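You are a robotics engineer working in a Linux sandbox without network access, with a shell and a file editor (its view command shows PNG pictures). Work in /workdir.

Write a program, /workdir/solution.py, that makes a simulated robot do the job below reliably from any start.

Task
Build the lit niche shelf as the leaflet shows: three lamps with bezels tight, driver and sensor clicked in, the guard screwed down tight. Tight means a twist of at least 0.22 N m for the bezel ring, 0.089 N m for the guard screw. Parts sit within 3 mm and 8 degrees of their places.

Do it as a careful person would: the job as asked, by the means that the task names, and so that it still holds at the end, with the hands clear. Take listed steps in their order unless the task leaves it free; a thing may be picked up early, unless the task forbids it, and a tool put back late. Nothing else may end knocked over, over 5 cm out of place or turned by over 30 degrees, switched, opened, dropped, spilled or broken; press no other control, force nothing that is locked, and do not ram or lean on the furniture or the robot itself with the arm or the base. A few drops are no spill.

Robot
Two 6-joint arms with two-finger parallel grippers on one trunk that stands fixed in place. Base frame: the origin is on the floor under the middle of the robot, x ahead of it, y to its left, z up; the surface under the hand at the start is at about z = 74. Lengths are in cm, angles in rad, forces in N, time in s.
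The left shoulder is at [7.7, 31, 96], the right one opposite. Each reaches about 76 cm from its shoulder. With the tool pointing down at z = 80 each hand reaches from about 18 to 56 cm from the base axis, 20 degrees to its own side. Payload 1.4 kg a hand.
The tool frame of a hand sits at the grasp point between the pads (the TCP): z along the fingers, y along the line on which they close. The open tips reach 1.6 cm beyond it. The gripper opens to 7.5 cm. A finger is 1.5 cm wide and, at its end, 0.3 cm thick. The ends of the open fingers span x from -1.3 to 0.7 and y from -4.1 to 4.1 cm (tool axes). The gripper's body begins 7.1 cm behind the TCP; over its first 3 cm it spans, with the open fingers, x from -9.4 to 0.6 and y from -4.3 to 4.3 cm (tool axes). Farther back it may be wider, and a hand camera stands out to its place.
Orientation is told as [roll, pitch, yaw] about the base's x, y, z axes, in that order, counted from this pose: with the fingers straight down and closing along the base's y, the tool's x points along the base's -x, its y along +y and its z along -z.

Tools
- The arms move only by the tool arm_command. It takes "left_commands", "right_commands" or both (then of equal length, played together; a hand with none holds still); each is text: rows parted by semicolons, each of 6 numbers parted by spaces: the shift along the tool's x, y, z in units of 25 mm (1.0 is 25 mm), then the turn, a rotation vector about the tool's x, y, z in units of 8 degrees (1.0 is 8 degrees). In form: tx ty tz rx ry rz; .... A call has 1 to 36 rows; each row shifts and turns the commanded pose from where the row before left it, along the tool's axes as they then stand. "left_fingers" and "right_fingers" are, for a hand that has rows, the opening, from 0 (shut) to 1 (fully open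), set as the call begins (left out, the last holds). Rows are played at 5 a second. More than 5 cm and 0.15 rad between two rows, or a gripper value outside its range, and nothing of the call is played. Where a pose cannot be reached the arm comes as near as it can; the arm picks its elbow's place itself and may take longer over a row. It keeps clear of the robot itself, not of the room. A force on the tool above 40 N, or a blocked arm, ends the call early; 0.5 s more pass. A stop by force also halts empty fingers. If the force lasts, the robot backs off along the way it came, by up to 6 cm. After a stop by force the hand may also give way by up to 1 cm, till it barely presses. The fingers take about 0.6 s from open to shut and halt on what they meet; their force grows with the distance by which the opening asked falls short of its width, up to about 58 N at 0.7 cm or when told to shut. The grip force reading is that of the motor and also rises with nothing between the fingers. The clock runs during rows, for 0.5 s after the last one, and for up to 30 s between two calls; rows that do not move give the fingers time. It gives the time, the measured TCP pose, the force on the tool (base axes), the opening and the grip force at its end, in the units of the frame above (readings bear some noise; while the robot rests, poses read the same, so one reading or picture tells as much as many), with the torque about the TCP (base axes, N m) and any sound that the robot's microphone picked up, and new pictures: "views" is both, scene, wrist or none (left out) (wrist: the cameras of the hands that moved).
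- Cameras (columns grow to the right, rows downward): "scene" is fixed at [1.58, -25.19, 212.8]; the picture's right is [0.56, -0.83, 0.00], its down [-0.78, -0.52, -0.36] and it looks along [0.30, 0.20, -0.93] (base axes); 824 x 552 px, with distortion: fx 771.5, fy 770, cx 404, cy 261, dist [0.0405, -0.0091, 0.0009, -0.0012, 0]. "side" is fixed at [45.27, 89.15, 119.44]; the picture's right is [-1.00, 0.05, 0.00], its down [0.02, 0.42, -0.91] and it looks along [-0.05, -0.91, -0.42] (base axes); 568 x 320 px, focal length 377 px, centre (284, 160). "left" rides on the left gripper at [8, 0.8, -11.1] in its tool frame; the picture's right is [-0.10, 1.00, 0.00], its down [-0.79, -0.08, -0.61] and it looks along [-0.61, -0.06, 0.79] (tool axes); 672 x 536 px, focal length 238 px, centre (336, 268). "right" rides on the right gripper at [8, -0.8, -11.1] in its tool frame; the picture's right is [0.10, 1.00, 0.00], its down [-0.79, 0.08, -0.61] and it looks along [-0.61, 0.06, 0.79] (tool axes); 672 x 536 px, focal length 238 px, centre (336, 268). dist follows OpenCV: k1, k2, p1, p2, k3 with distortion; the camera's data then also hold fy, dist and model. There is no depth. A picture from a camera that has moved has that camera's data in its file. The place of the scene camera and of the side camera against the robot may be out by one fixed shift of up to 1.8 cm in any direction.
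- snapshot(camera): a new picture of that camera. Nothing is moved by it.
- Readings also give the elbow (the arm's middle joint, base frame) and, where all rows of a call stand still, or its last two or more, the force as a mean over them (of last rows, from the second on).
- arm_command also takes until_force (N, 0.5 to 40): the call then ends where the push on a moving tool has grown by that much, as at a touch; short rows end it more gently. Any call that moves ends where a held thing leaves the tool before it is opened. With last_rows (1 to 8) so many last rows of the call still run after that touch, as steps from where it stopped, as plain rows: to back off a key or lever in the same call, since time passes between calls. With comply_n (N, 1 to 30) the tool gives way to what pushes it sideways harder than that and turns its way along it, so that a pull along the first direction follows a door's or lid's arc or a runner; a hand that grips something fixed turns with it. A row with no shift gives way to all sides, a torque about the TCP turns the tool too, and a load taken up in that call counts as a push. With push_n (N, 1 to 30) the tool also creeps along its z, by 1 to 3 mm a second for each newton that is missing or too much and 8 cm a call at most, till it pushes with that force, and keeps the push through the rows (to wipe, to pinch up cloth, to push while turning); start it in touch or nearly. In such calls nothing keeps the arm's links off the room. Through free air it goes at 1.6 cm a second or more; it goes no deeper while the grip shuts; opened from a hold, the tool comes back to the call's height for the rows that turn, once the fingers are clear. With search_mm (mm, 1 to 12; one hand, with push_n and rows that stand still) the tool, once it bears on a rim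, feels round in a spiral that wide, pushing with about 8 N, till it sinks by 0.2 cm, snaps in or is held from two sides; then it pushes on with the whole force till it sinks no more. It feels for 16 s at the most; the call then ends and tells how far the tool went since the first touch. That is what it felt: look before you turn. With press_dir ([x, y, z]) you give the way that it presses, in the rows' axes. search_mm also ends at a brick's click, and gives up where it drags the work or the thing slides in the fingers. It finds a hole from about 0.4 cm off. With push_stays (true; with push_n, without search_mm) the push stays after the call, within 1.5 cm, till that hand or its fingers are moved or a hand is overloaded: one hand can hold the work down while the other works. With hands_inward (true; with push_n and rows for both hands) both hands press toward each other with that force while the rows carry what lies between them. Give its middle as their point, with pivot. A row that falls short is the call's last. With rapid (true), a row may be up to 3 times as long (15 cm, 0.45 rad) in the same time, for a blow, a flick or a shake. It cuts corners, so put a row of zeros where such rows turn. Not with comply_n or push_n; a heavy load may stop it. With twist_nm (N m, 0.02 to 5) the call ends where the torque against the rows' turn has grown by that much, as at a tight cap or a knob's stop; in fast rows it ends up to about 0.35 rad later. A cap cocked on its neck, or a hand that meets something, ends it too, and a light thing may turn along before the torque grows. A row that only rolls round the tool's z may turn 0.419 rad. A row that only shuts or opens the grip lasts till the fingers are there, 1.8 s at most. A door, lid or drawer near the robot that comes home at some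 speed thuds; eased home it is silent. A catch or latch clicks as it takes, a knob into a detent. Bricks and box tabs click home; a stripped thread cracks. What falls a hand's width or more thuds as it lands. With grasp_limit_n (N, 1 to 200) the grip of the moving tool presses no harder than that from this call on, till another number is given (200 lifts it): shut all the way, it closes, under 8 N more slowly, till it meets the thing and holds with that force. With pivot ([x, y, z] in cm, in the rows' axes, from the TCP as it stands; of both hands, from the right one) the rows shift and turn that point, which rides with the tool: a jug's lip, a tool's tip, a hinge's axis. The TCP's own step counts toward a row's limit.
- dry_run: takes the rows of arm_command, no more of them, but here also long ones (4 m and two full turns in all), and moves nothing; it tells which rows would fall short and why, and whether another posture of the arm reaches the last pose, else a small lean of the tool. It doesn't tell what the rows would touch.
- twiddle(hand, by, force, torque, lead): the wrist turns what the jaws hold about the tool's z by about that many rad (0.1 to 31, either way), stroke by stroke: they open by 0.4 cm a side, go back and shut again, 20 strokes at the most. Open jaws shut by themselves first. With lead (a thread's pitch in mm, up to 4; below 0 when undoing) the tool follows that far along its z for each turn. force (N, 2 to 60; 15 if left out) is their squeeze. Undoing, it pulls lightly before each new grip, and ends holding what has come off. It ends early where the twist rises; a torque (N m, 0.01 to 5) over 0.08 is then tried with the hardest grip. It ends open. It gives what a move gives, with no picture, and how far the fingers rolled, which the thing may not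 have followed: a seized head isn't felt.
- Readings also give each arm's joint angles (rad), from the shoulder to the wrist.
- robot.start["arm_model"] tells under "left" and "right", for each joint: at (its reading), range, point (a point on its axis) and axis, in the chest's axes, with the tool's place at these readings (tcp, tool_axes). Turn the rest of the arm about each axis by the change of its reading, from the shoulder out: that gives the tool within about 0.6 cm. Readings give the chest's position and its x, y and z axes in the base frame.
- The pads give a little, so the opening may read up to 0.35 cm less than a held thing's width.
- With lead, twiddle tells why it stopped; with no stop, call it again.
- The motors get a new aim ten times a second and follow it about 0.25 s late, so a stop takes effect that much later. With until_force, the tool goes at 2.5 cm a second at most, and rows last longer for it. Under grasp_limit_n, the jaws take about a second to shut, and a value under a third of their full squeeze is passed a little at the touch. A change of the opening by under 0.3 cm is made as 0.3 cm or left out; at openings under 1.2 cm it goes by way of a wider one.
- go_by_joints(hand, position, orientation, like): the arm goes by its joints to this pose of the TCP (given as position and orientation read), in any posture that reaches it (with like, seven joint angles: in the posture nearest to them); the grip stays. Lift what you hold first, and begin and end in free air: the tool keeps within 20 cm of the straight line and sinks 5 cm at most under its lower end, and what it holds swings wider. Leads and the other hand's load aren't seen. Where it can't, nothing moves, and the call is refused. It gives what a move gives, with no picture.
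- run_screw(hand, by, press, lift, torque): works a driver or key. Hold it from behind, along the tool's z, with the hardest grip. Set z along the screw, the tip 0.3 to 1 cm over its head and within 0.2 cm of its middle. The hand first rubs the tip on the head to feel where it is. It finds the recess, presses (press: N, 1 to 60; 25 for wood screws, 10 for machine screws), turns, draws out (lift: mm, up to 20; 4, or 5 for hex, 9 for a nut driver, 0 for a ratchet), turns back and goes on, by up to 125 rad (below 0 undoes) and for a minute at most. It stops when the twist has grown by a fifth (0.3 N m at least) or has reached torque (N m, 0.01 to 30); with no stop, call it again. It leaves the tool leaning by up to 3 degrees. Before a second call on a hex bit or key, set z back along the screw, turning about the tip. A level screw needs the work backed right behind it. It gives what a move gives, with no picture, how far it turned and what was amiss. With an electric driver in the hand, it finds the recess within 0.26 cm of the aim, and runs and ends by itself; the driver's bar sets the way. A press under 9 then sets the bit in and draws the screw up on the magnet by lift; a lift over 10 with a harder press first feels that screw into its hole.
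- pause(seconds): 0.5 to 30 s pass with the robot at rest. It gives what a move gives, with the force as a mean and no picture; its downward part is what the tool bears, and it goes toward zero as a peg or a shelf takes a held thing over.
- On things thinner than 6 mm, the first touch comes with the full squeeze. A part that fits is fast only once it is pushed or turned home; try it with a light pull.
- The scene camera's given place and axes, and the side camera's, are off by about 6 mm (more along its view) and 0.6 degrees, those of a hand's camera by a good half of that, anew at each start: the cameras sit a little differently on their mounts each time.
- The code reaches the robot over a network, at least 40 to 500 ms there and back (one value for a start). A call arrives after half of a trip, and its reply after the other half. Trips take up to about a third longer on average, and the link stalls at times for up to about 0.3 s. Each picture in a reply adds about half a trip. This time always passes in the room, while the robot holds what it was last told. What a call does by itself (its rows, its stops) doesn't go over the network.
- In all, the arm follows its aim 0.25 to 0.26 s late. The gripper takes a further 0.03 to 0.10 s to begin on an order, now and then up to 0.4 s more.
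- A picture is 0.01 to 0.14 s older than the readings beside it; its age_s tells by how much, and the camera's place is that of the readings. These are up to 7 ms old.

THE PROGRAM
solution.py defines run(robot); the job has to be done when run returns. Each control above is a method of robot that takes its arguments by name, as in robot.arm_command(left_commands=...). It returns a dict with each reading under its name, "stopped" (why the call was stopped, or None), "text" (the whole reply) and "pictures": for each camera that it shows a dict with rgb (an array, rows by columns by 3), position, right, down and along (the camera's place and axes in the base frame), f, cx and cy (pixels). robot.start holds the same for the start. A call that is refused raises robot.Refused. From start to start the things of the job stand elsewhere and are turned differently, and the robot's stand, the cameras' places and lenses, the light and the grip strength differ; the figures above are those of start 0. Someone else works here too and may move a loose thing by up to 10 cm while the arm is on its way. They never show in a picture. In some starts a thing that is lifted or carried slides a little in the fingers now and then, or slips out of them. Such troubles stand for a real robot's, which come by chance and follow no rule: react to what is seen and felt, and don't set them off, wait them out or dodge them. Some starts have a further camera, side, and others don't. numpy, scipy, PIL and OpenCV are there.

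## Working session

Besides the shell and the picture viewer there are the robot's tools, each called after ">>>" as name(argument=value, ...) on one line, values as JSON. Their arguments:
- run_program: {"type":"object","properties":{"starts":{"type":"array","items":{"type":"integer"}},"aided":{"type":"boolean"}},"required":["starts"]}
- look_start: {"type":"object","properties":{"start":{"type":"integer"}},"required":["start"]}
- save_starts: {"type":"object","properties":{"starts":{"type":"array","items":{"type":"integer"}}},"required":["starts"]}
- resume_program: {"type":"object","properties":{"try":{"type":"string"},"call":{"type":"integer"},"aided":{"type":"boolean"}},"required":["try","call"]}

Start 0 reads:
time_s: 0.0
left_position: [27.02, 45.38, 96.39]
left_orientation: [0.012, 0.002, 0.0]
left_contact_force: [-0.5, -0.2, -0.5]
left_ft_torque: [0.03, 0.0, 0.0]
left_width: 7.5
left_grasp_force: 0.1
left_joint angles: [-0.538, 0.093, 0.0, 1.792, 1.251, 1.583, -0.538]
left_elbow: [9.81, 32.3, 122.3]
right_position: [30.18, -14.33, 98.55]
right_orientation: [0.004, 0.002, -0.004]
right_contact_force: [-1.1, -0.4, -0.6]
right_ft_torque: [0.0, 0.0, 0.02]
right_width: 7.5
right_grasp_force: 0.0
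right_joint angles: [0.499, 0.206, 0.0, 1.578, 1.36, 1.567, 0.503]
right_elbow: [12.5, -26.5, 121.81]
chest position: [-0.01, -0.02, 96.0]
chest axes: [[1.0, 0.0, 0.0], [0.0, 1.0, 0.0], [0.0, 0.0, 1.0]]
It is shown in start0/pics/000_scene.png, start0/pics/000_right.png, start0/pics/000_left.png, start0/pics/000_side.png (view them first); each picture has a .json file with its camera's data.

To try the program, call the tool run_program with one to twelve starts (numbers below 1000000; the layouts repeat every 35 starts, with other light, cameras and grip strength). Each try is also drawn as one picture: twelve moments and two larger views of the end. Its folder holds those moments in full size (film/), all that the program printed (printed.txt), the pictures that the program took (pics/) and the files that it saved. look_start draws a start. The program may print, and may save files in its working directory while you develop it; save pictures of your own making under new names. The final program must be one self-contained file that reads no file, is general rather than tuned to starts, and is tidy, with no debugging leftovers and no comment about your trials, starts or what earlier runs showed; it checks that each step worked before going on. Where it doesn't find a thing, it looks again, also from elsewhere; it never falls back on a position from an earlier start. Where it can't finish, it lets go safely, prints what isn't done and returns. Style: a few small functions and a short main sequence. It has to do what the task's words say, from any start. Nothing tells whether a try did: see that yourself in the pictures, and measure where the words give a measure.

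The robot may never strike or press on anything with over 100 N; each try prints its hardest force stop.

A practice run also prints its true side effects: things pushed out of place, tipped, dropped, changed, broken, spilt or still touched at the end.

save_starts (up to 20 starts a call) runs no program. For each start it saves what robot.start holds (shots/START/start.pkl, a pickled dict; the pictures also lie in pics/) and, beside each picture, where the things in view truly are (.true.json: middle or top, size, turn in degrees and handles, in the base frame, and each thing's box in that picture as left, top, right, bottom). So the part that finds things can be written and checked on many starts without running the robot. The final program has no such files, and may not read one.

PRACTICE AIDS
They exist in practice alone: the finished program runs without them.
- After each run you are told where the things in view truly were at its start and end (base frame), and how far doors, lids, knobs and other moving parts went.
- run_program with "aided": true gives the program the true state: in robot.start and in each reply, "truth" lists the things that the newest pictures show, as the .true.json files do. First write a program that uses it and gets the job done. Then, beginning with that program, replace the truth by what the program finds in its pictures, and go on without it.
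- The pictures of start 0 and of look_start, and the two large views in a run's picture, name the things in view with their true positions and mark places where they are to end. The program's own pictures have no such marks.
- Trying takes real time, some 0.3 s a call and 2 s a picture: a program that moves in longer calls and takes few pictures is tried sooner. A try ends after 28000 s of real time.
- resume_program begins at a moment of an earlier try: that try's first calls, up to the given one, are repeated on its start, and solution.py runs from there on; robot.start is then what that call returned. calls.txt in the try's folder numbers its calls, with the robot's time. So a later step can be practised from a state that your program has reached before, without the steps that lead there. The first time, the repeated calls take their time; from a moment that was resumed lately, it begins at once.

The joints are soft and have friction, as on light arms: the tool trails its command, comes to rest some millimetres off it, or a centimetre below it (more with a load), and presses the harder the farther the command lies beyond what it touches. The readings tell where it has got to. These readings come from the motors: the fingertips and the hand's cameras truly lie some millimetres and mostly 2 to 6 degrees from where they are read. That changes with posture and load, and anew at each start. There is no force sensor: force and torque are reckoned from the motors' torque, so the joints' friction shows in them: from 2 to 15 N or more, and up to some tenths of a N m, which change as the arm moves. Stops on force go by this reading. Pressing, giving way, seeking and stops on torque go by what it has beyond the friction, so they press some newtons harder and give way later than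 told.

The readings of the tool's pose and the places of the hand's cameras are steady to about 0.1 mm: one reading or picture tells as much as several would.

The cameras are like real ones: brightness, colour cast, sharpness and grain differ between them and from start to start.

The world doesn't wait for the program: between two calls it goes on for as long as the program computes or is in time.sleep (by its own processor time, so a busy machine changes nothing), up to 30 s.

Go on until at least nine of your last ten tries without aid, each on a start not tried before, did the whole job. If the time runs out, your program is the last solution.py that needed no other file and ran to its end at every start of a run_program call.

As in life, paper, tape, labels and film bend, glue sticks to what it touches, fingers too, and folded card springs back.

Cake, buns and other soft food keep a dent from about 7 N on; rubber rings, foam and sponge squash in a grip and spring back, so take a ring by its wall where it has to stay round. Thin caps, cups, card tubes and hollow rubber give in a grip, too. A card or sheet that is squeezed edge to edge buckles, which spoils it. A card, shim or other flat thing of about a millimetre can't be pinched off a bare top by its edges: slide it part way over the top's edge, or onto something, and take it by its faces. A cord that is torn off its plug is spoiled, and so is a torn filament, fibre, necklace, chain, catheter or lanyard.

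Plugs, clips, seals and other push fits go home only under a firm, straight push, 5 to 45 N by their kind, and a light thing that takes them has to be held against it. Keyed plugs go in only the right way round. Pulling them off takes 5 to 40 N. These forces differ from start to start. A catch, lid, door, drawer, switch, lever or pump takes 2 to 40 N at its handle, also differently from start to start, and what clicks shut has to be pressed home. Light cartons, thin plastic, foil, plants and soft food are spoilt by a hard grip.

```bash
cd /workdir; ls -laR . | head -50; for f in start0/pics/*.json; do echo $f; cat $f; echo; done; nproc; free -g; python3 -V; pip list 2>/dev/null
```

```text
.:
total 16
drwxr-xr-x  4 agent agent 4096 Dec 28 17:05 .
drwxr-xr-x 22 root  root  4096 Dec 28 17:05 ..
drwxr-xr-x  2 agent agent 4096 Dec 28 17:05 pics
drwxr-xr-x  3 agent agent 4096 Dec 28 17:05 start0

./pics:
total 8
drwxr-xr-x 2 agent agent 4096 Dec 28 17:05 .
drwxr-xr-x 4 agent agent 4096 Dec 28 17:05 ..

./start0:
total 12
drwxr-xr-x 3 agent agent 4096 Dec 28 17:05 .
drwxr-xr-x 4 agent agent 4096 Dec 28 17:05 ..
drwxr-xr-x 2 agent agent 4096 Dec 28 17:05 pics

./start0/pics:
total 1896
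drwxr-xr-x 2 agent agent   4096 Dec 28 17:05 .
drwxr-xr-x 3 agent agent   4096 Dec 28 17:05 ..
-rw-r--r-- 1 agent agent    194 Jan  1  1970 000_left.json
-rw-r--r-- 1 agent agent 526830 Jan  1  1970 000_left.png
-rw-r--r-- 1 agent agent    196 Jan  1  1970 000_right.json
-rw-r--r-- 1 agent agent 468687 Jan  1  1970 000_right.png
-rw-r--r-- 1 agent agent    273 Jan  1  1970 000_scene.json
-rw-r--r-- 1 agent agent 623524 Jan  1  1970 000_scene.png
-rw-r--r-- 1 agent agent    193 Jan  1  1970 000_side.json
-rw-r--r-- 1 agent agent 287222 Jan  1  1970 000_side.png
start0/pics/000_left.json
{"position": [19.04, 46.0, 107.6], "right": [0.0979, 0.9951, 0.0115], "down": [0.7876, -0.0845, 0.6104], "along": [0.6085, -0.0507, -0.792], "f": 238.5, "cx": 336.0, "cy": 268.0, "age_s": 0.038}
start0/pics/000_right.json
{"position": [22.03, -15.17, 109.68], "right": [-0.094, 0.9956, 0.0031], "down": [0.7875, 0.0725, 0.6121], "along": [0.6091, 0.0599, -0.7908], "f": 238.5, "cx": 336.0, "cy": 268.0, "age_s": 0.054}
start0/pics/000_scene.json
{"position": [1.58, -25.19, 212.8], "right": [0.5568, -0.8306, 0.0], "down": [-0.776, -0.5203, -0.3565], "along": [0.2961, 0.1985, -0.9343], "f": 771.5, "cx": 404.0, "cy": 261.0, "fy": 770.0, "dist": [0.0405, -0.0091, 0.0009, -0.0012, 0], "model": "radial", "age_s": 0.091}
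start0/pics/000_side.json
{"position": [45.27, 89.15, 119.44], "right": [-0.9986, 0.0524, 0.0], "down": [0.022, 0.4185, -0.908], "along": [-0.0476, -0.9067, -0.419], "f": 377.2, "cx": 284.0, "cy": 160.0, "age_s": 0.102}
2
               total        used        free      shared  buff/cache   available
Mem:               3           0           3           0           0           3
Swap:              0           0           0
Python 3.13.15
```

View /workdir/start0/pics/000_scene.png

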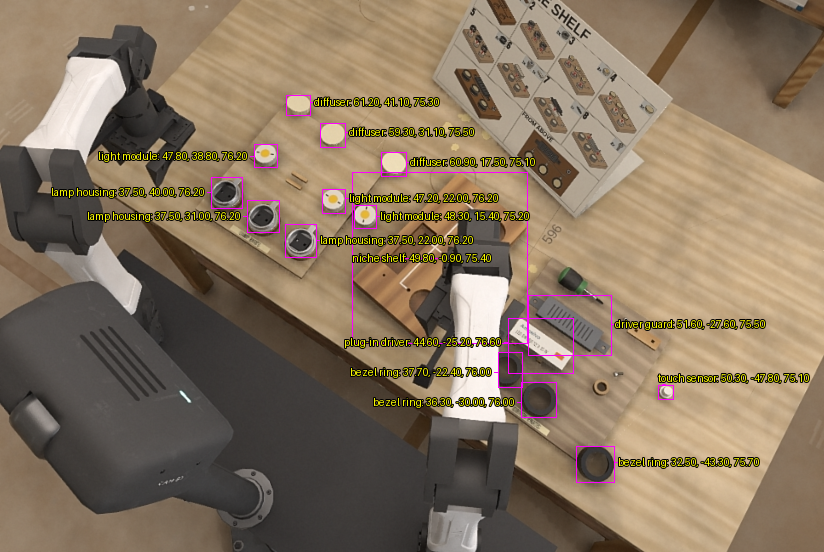

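View /workdir/start0/pics/000_right.png

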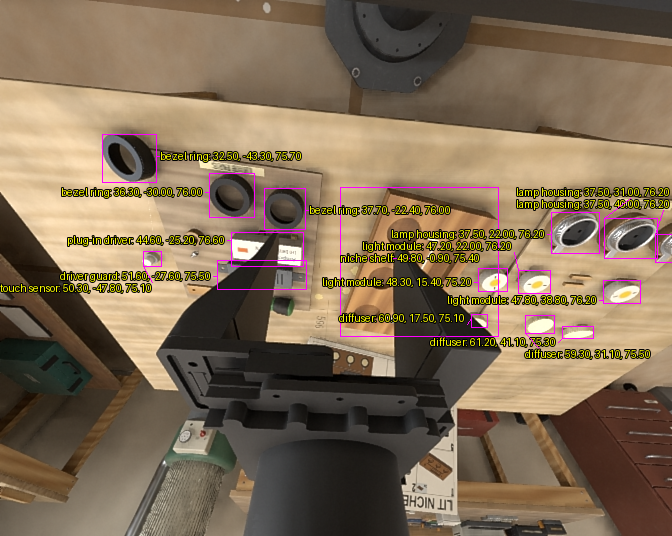

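View /workdir/start0/pics/000_left.png

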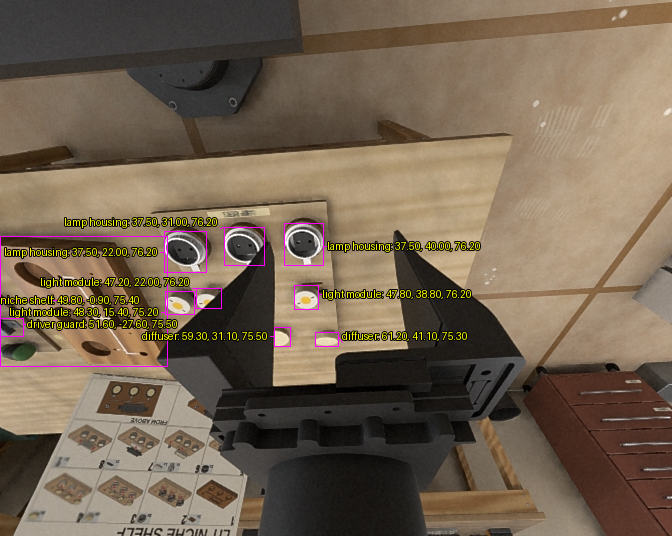

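View /workdir/start0/pics/000_side.png

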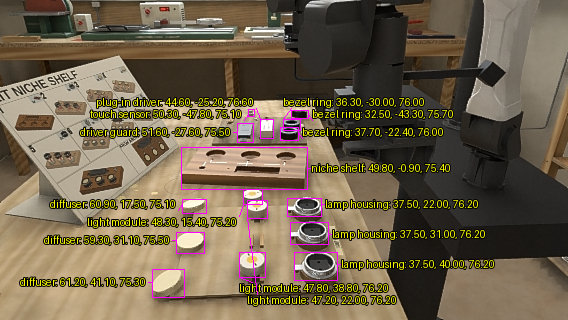

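>>> save_starts(starts=[0,1,2,3,4,5,6,7,8,9,10,11])

```text
shots/0: start.pkl, pics/000_scene.true.json, pics/000_right.true.json, pics/000_left.true.json, pics/000_side.true.json
shots/1: start.pkl, pics/000_scene.true.json, pics/000_right.true.json, pics/000_left.true.json, pics/000_side.true.json
shots/2: start.pkl, pics/000_scene.true.json, pics/000_right.true.json, pics/000_left.true.json, pics/000_side.true.json
shots/3: start.pkl, pics/000_scene.true.json, pics/000_right.true.json, pics/000_left.true.json, pics/000_side.true.json
shots/4: start.pkl, pics/000_scene.true.json, pics/000_right.true.json, pics/000_left.true.json, pics/000_side.true.json
shots/5: start.pkl, pics/000_scene.true.json, pics/000_right.true.json, pics/000_left.true.json, pics/000_side.true.json
shots/6: start.pkl, pics/000_scene.true.json, pics/000_right.true.json, pics/000_left.true.json, pics/000_side.true.json
shots/7: start.pkl, pics/000_scene.true.json, pics/000_right.true.json, pics/000_left.true.json, pics/000_side.true.json
shots/8: start.pkl, pics/000_scene.true.json, pics/000_right.true.json, pics/000_left.true.json, pics/000_side.true.json
shots/9: start.pkl, pics/000_scene.true.json, pics/000_right.true.json, pics/000_left.true.json, pics/000_side.true.json
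shots/10: start.pkl, pics/000_scene.true.json, pics/000_right.true.json, pics/000_left.true.json, pics/000_side.true.json
shots/11: start.pkl, pics/000_scene.true.json, pics/000_right.true.json, pics/000_left.true.json, pics/000_side.true.json
```

```bash
cd /workdir; ls shots/0 shots/0/pics; cat shots/0/pics/000_scene.true.json; echo; python3 -c "
import pickle
d=pickle.load(open('shots/0/start.pkl','rb'))
for k,v in d.items():
    if k=='pictures':
        for c,p in v.items(): print(c,{a:(b if a!='rgb' else b.shape) for a,b in p.items()})
    else: print(k,repr(v))
"; python3 -c "
import numpy, scipy, cv2, PIL; print(numpy.__version__, scipy.__version__, cv2.__version__, PIL.__version__)
import matplotlib"
```

```text
shots/0:
pics
start.pkl

shots/0/pics:
000_left.json
000_left.png
000_left.true.json
000_right.json
000_right.png
000_right.true.json
000_scene.json
000_scene.png
000_scene.true.json
000_side.json
000_side.png
000_side.true.json
{"time_s": 0.0, "things": [{"name": "niche shelf", "centre": [49.8, -0.9, 75.4], "size": [30.0, 17.0, 2.8], "yaw": -8.0, "tilt": 0, "foot_top_z": [74.0, 76.8], "box": [352, 172, 527, 343]}, {"name": "lamp housing", "centre": [37.5, 40.0, 76.2], "size": [5.8, 7.1, 2.6], "yaw": -90.0, "tilt": 0, "foot_top_z": [74.9, 77.5], "box": [211, 177, 242, 208]}, {"name": "light module", "centre": [47.8, 38.8, 76.2], "size": [4.2, 4.2, 2.4], "yaw": 115.0, "tilt": 0, "foot_top_z": [75.0, 77.4], "box": [254, 144, 277, 167]}, {"name": "diffuser", "centre": [61.2, 41.1, 75.3], "size": [4.9, 4.9, 1.2], "yaw": -63.0, "tilt": 18, "foot_top_z": [73.7, 76.9], "box": [286, 95, 310, 115]}, {"name": "lamp housing", "centre": [37.5, 31.0, 76.2], "size": [5.8, 7.1, 2.6], "yaw": -90.0, "tilt": 0, "foot_top_z": [74.9, 77.5], "box": [247, 200, 279, 232]}, {"name":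 "light module", "centre": [48.3, 15.4, 75.2], "size": [4.2, 4.2, 2.4], "yaw": 24.0, "tilt": 0, "foot_top_z": [74.0, 76.4], "box": [354, 205, 376, 228]}, {"name": "diffuser", "centre": [59.3, 31.1, 75.5], "size": [4.9, 4.9, 1.2], "yaw": 105.0, "tilt": 0, "foot_top_z": [74.9, 76.1], "box": [320, 123, 345, 147]}, {"name": "lamp housing", "centre": [37.5, 22.0, 76.2], "size": [5.8, 7.1, 2.6], "yaw": -90.0, "tilt": 0, "foot_top_z": [74.9, 77.5], "box": [285, 224, 316, 257]}, {"name": "light module", "centre": [47.2, 22.0, 76.2], "size": [4.2, 4.2, 2.4], "yaw": -90.0, "tilt": 0, "foot_top_z": [75.0, 77.4], "box": [322, 189, 345, 213]}, {"name": "diffuser", "centre": [60.9, 17.5, 75.1], "size": [4.9, 4.9, 1.2], "yaw": -72.0, "tilt": 12, "foot_top_z": [73.8, 76.3], "box": [381, 152, 406, 176]}, {"name": "driver guard", "centre": [51.6, -27.6, 75.5], "size": [16.4, 4.3, 1.3], "yaw": -93.0, "tilt": 0, "foot_top_z": [74.9, 76.2], "box": [528, 295, 611, 355]}, {"name": "bezel ring", "centre": [37.7, -22.4, 76.0], "size": [5.7, 5.7, 2.3], "yaw": 82.0, "tilt": 0, "foot_top_z": [74.9, 77.2], "box": [498, 352, 522, 387]}, {"name": "bezel ring", "centre": [36.3, -30.0, 76.0], "size": [5.7, 5.7, 2.3], "yaw": -93.0, "tilt": 0, "foot_top_z": [74.9, 77.2], "box": [521, 382, 556, 417]}, {"name": "bezel ring", "centre": [32.5, -43.3, 75.7], "size": [5.7, 5.7, 2.3], "yaw": -165.0, "tilt": 12, "foot_top_z": [73.8, 77.7], "box": [576, 446, 614, 482]}, {"name": "plug-in driver", "centre": [44.6, -25.2, 76.6], "size": [11.0, 3.6, 3.2], "yaw": -93.0, "tilt": 0, "foot_top_z": [75.0, 78.2], "box": [508, 318, 573, 373]}, {"name": "touch sensor", "centre": [50.3, -47.8, 75.1], "size": [2.2, 2.2, 2.2], "yaw": 146.0, "tilt": 180, "foot_top_z": [74.0, 76.2], "box": [658, 385, 673, 399]}]}
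stopped None
text 'time_s: 0.0\nleft_position: [27.02, 45.38, 96.39]\nleft_orientation: [0.012, 0.002, 0.0]\nleft_contact_force: [-0.5, -0.2, -0.5]\nleft_ft_torque: [0.03, 0.0, 0.0]\nleft_width: 7.5\nleft_grasp_force: 0.1\nleft_joint angles: [-0.538, 0.093, 0.0, 1.792, 1.251, 1.583, -0.538]\nleft_elbow: [9.81, 32.3, 122.3]\nright_position: [30.18, -14.33, 98.55]\nright_orientation: [0.004, 0.002, -0.004]\nright_contact_force: [-1.1, -0.4, -0.6]\nright_ft_torque: [0.0, 0.0, 0.02]\nright_width: 7.5\nright_grasp_force: 0.0\nright_joint angles: [0.499, 0.206, 0.0, 1.578, 1.36, 1.567, 0.503]\nright_elbow: [12.5, -26.5, 121.81]\nchest position: [-0.01, -0.02, 96.0]\nchest axes: [[1.0, 0.0, 0.0], [0.0, 1.0, 0.0], [0.0, 0.0, 1.0]]'
time_s 0.0
left_position [27.02, 45.38, 96.39]
left_orientation [0.012, 0.002, 0.0]
left_contact_force [-0.5, -0.2, -0.5]
left_ft_torque [0.03, 0.0, 0.0]
left_width 7.5
left_grasp_force 0.1
left_joint angles [-0.538, 0.093, 0.0, 1.792, 1.251, 1.583, -0.538]
left_elbow [9.81, 32.3, 122.3]
right_position [30.18, -14.33, 98.55]
right_orientation [0.004, 0.002, -0.004]
right_contact_force [-1.1, -0.4, -0.6]
right_ft_torque [0.0, 0.0, 0.02]
right_width 7.5
right_grasp_force 0.0
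right_joint angles [0.499, 0.206, 0.0, 1.578, 1.36, 1.567, 0.503]
right_elbow [12.5, -26.5, 121.81]
chest position [-0.01, -0.02, 96.0]
chest axes [[1.0, 0.0, 0.0], [0.0, 1.0, 0.0], [0.0, 0.0, 1.0]]
scene {'position': array([  1.58, -25.19, 212.8 ]), 'right': array([ 0.5568, -0.8306,  0.    ]), 'down': array([-0.776 , -0.5203, -0.3565]), 'along': array([ 0.2961,  0.1985, -0.9343]), 'f': 771.5, 'cx': 404.0, 'cy': 261.0, 'fy': 770.0, 'dist': array([ 0.0405, -0.0091,  0.0009, -0.0012,  0.    ]), 'model': 'radial', 'age_s': 0.091, 'rgb': (552, 824, 3)}
right {'position': array([ 22.03, -15.17, 109.68]), 'right': array([-0.094 ,  0.9956,  0.0031]), 'down': array([0.7875, 0.0725, 0.6121]), 'along': array([ 0.6091,  0.0599, -0.7908]), 'f': 238.5, 'cx': 336.0, 'cy': 268.0, 'age_s': 0.054, 'rgb': (536, 672, 3)}
left {'position': array([ 19.04,  46.  , 107.6 ]), 'right': array([0.0979, 0.9951, 0.0115]), 'down': array([ 0.7876, -0.0845,  0.6104]), 'along': array([ 0.6085, -0.0507, -0.792 ]), 'f': 238.5, 'cx': 336.0, 'cy': 268.0, 'age_s': 0.038, 'rgb': (536, 672, 3)}
side {'position': array([ 45.27,  89.15, 119.44]), 'right': array([-0.9986,  0.0524,  0.    ]), 'down': array([ 0.022 ,  0.4185, -0.908 ]), 'along': array([-0.0476, -0.9067, -0.419 ]), 'f': 377.2, 'cx': 284.0, 'cy': 160.0, 'age_s': 0.102, 'rgb': (320, 568, 3)}
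arm_model {'left': {'at': [-0.53721, 0.09338, 0.0, 1.79193, 1.2521, 1.58214, -0.53686], 'range': [[-2.58309, 3.01942], [-1.53589, 2.05949], [0.0, 0.0], [0.03491, 3.05433], [-1.53589, 1.53589], [0.03491, 3.10669], [-2.05949, 2.05949]], 'point': [[6.0, 30.0, -4.09], [7.72, 31.02, 0.0], [7.72, 31.02, 0.0], [9.83, 32.28, 26.29], [31.44, 45.15, 24.41], [34.86, 47.19, 17.03], [31.46, 45.21, 13.48]], 'axis': [[0.0, 0.0, -1.0], [-0.5118, 0.8591, 0.0], [0.0, 0.0, 0.0], [-0.5118, 0.8591, 0.0], [-0.5118, 0.8591, 0.0], [0.8591, 0.5118, 0.0042], [0.0022, -0.012, 0.9999]], 'slides': [False, False, False, False, False, False, False], 'tcp': [27.03, 45.37, 0.39], 'tool_axes': [[-1.0, -0.0005, 0.0022], [-0.0005, 0.9999, 0.012], [-0.0022, 0.012, -0.9999]]}, 'right': {'at': [0.49986, 0.20508, 0.0, 1.57708, 1.35909, 1.56765, 0.50265], 'range': [[-2.58309, 3.01942], [-1.53589, 2.05949], [0.0, 0.0], [0.03491, 3.05433], [-1.53589, 1.53589], [0.03491, 3.10669], [-2.05949, 2.05949]], 'point': [[6.0, -30.0, -4.09], [7.75, -29.04, 0.0], [7.75, -29.04, 0.0], [12.47, -26.46, 25.85], [34.6, -14.38, 26.57], [38.07, -12.49, 19.17], [34.6, -14.37, 15.64]], 'axis': [[0.0, 0.0, 1.0], [-0.4793, 0.8777, 0.0], [0.0, 0.0, 0.0], [-0.4793, 0.8777, 0.0], [-0.4793, 0.8777, 0.0], [-0.8777, -0.4793, -0.0003], [-0.0012, 0.003, -1.0]], 'slides': [False, False, False, False, False, False, False], 'tcp': [30.19, -14.32, 2.55], 'tool_axes': [[-1.0, 0.0029, 0.0012], [0.0029, 1.0, 0.003], [-0.0012, 0.003, -1.0]]}}
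2.3.5 1.16.1 4.12.0 12.3.0Traceback (most recent call last):
  File "<string>", line 3, in <module>
    import matplotlib
ModuleNotFoundError: No module named 'matplotlib'
```

View /workdir/shots/0/pics/000_scene.png

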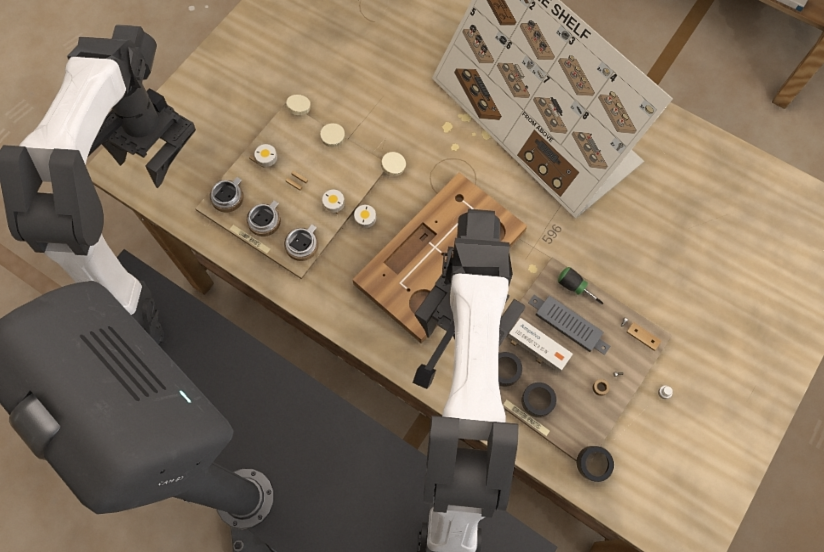

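```bash
cd /workdir; mkdir -p v; cat > mont.py <<'E'
import sys,cv2,numpy as np
def mont(ims,cols,out=None,w=None):
    if w: ims=[cv2.resize(i,(w,int(i.shape[0]*w/i.shape[1])),interpolation=cv2.INTER_AREA if w<i.shape[1] else cv2.INTER_CUBIC) for i in ims]
    H=max(i.shape[0] for i in ims);W=max(i.shape[1] for i in ims)
    rows=(len(ims)+cols-1)//cols
    M=np.zeros((rows*H,cols*W,3),np.uint8)
    for k,i in enumerate(ims):
        M[k//cols*H:k//cols*H+i.shape[0],k%cols*W:k%cols*W+i.shape[1]]=i
    if out: cv2.imwrite(out,M)
    return M
if __name__=='__main__':
    out,cols,w=sys.argv[1],int(sys.argv[2]),int(sys.argv[3])
    mont([cv2.imread(f) for f in sys.argv[4:]],cols,out,w or None)
E
cat > crop.py <<'E'
import sys,cv2
f,x0,y0,x1,y1,s,out=sys.argv[1],*map(int,sys.argv[2:6]),float(sys.argv[6]),sys.argv[7]
im=cv2.imread(f)[y0:y1,x0:x1]
im=cv2.resize(im,None,fx=s,fy=s,interpolation=cv2.INTER_CUBIC)
if len(sys.argv)>8: im=im[::-1,::-1]
cv2.imwrite(out,im)
E
python3 mont.py v/m.png 2 0 shots/{1,2,3,4,5,6}/pics/000_scene.png; python3 crop.py shots/0/pics/000_scene.png 420 0 690 230 5 v/c.png
```

```text
(no output)
```

View /workdir/v/m.png

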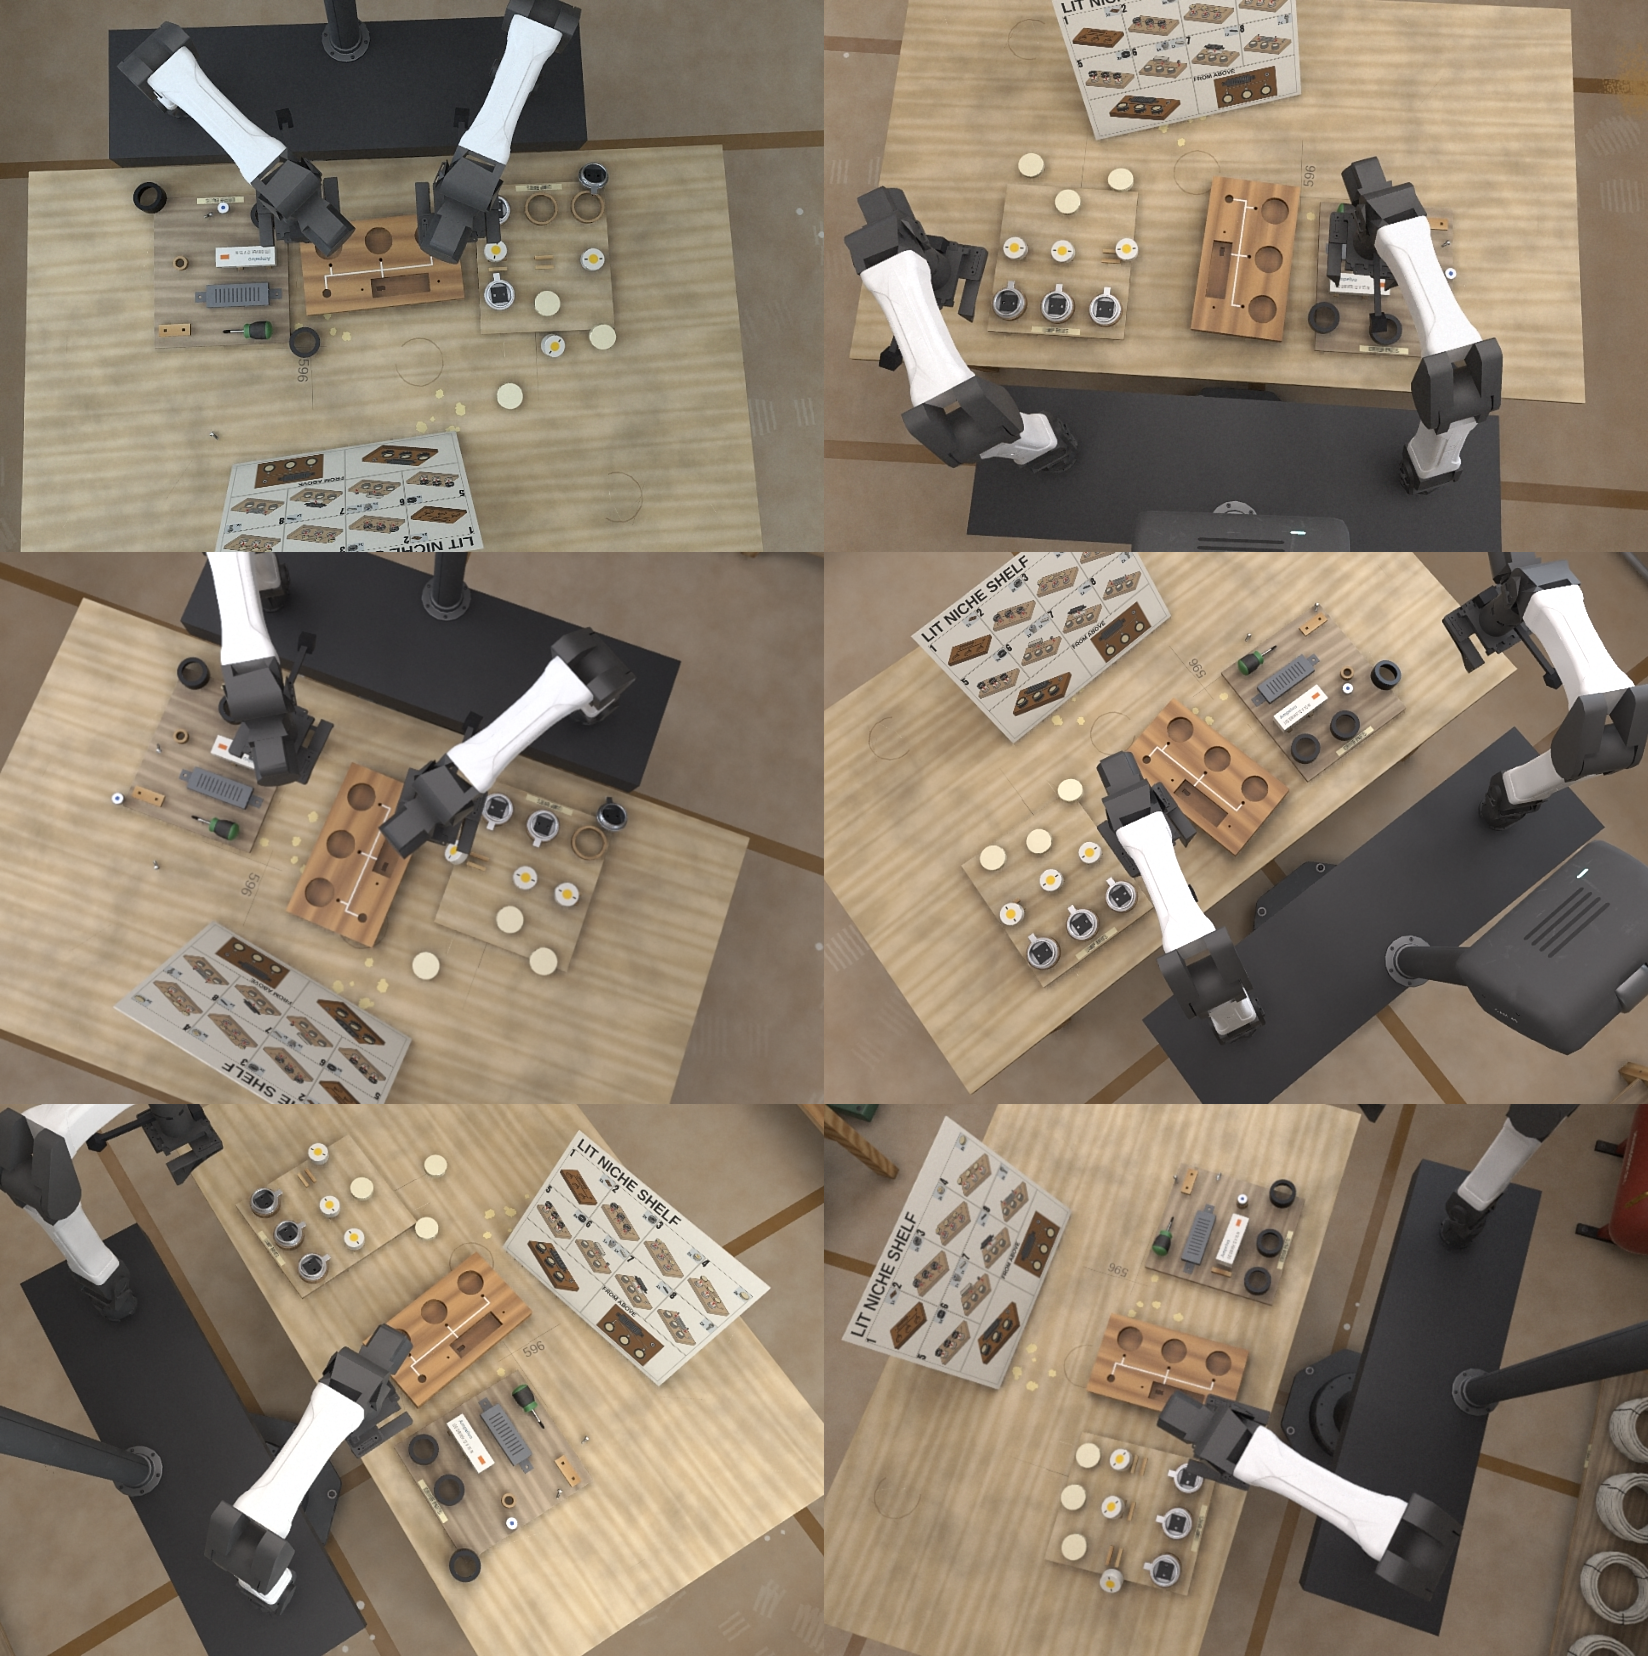

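View /workdir/v/c.png

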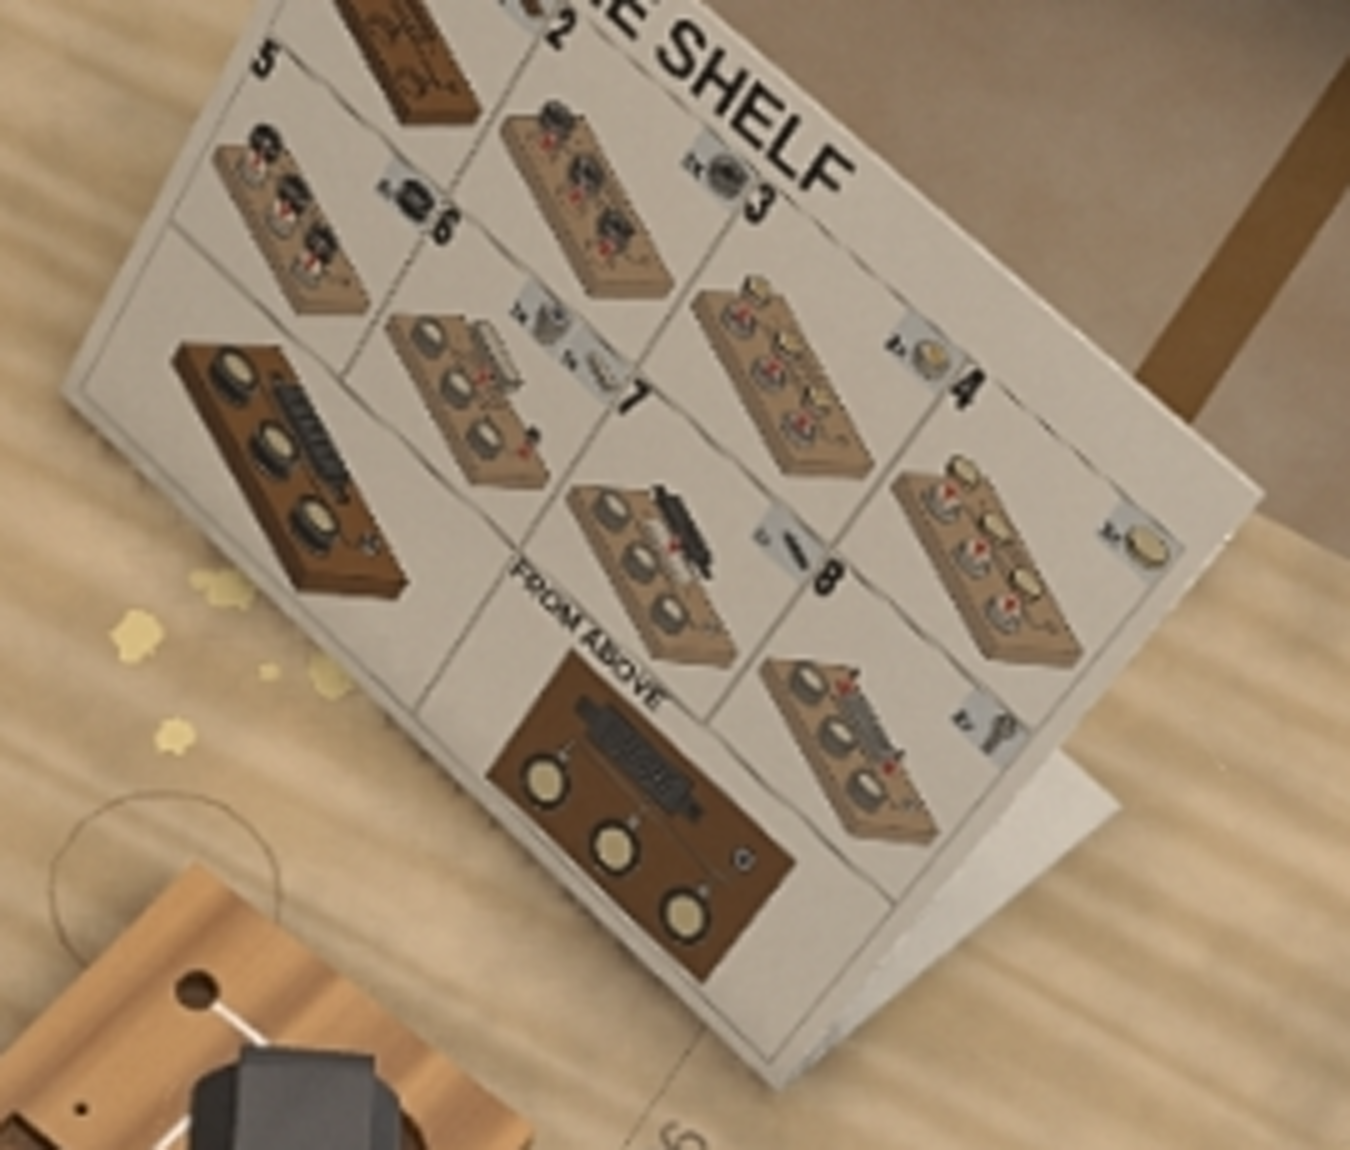

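>>> save_starts(starts=[12,13,14,15,16,17,18,19,20,21,22,23,24,25,26,27,28,29,30,31])

```text
shots/12: start.pkl, pics/000_scene.true.json, pics/000_right.true.json, pics/000_left.true.json, pics/000_side.true.json
shots/13: start.pkl, pics/000_scene.true.json, pics/000_right.true.json, pics/000_left.true.json, pics/000_side.true.json
shots/14: start.pkl, pics/000_scene.true.json, pics/000_right.true.json, pics/000_left.true.json, pics/000_side.true.json
shots/15: start.pkl, pics/000_scene.true.json, pics/000_right.true.json, pics/000_left.true.json, pics/000_side.true.json
shots/16: start.pkl, pics/000_scene.true.json, pics/000_right.true.json, pics/000_left.true.json, pics/000_side.true.json
shots/17: start.pkl, pics/000_scene.true.json, pics/000_right.true.json, pics/000_left.true.json, pics/000_side.true.json
shots/18: start.pkl, pics/000_scene.true.json, pics/000_right.true.json, pics/000_left.true.json, pics/000_side.true.json
shots/19: start.pkl, pics/000_scene.true.json, pics/000_right.true.json, pics/000_left.true.json, pics/000_side.true.json
shots/20: start.pkl, pics/000_scene.true.json, pics/000_right.true.json, pics/000_left.true.json, pics/000_side.true.json
shots/21: start.pkl, pics/000_scene.true.json, pics/000_right.true.json, pics/000_left.true.json, pics/000_side.true.json
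shots/22: start.pkl, pics/000_scene.true.json, pics/000_right.true.json, pics/000_left.true.json, pics/000_side.true.json
shots/23: start.pkl, pics/000_scene.true.json, pics/000_right.true.json, pics/000_left.true.json, pics/000_side.true.json
shots/24: start.pkl, pics/000_scene.true.json, pics/000_right.true.json, pics/000_left.true.json, pics/000_side.true.json
shots/25: start.pkl, pics/000_scene.true.json, pics/000_right.true.json, pics/000_left.true.json, pics/000_side.true.json
shots/26: start.pkl, pics/000_scene.true.json, pics/000_right.true.json, pics/000_left.true.json, pics/000_side.true.json
shots/27: start.pkl, pics/000_scene.true.json, pics/000_right.true.json, pics/000_left.true.json, pics/000_side.true.json
shots/28: start.pkl, pics/000_scene.true.json, pics/000_right.true.json, pics/000_left.true.json, pics/000_side.true.json
shots/29: start.pkl, pics/000_scene.true.json, pics/000_right.true.json, pics/000_left.true.json, pics/000_side.true.json
shots/30: start.pkl, pics/000_scene.true.json, pics/000_right.true.json, pics/000_left.true.json, pics/000_side.true.json
shots/31: start.pkl, pics/000_scene.true.json, pics/000_right.true.json, pics/000_left.true.json, pics/000_side.true.json
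```

>>> save_starts(starts=[32,33,34,35,36])

```text
shots/32: start.pkl, pics/000_scene.true.json, pics/000_right.true.json, pics/000_left.true.json, pics/000_side.true.json
shots/33: start.pkl, pics/000_scene.true.json, pics/000_right.true.json, pics/000_left.true.json, pics/000_side.true.json
shots/34: start.pkl, pics/000_scene.true.json, pics/000_right.true.json, pics/000_left.true.json, pics/000_side.true.json
shots/35: start.pkl, pics/000_scene.true.json, pics/000_right.true.json, pics/000_left.true.json, pics/000_side.true.json
shots/36: start.pkl, pics/000_scene.true.json, pics/000_right.true.json, pics/000_left.true.json, pics/000_side.true.json
```

>>> look_start(start=1)

```text
time_s: 0.0
left_position: [28.48, 17.43, 100.07]
left_orientation: [0.005, 0.002, -0.002]
left_contact_force: [0.4, -0.2, 0.3]
left_ft_torque: [0.03, 0.0, 0.0]
left_width: 7.5
left_grasp_force: 0.1
left_joint angles: [0.44, 0.099, 0.0, 1.639, 1.407, 1.574, 0.438]
left_elbow: [10.19, 28.0, 122.3]
right_position: [26.44, -7.06, 98.99]
right_orientation: [0.0, -0.004, 0.0]
right_contact_force: [-0.4, 1.2, 0.9]
right_ft_torque: [-0.03, 0.01, -0.03]
right_width: 7.5
right_grasp_force: 0.1
right_joint angles: [0.747, 0.251, 0.0, 1.503, 1.386, 1.573, 0.747]
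right_elbow: [12.29, -24.2, 121.59]
chest position: [-0.02, -0.03, 95.99]
chest axes: [[1.0, 0.0, 0.0], [0.0, 1.0, 0.0], [0.0, 0.0, 1.0]]
pictures: runs/004_start1/pics/000_scene.png, runs/004_start1/pics/000_right.png, runs/004_start1/pics/000_left.png, runs/004_start1/pics/000_side.png
```

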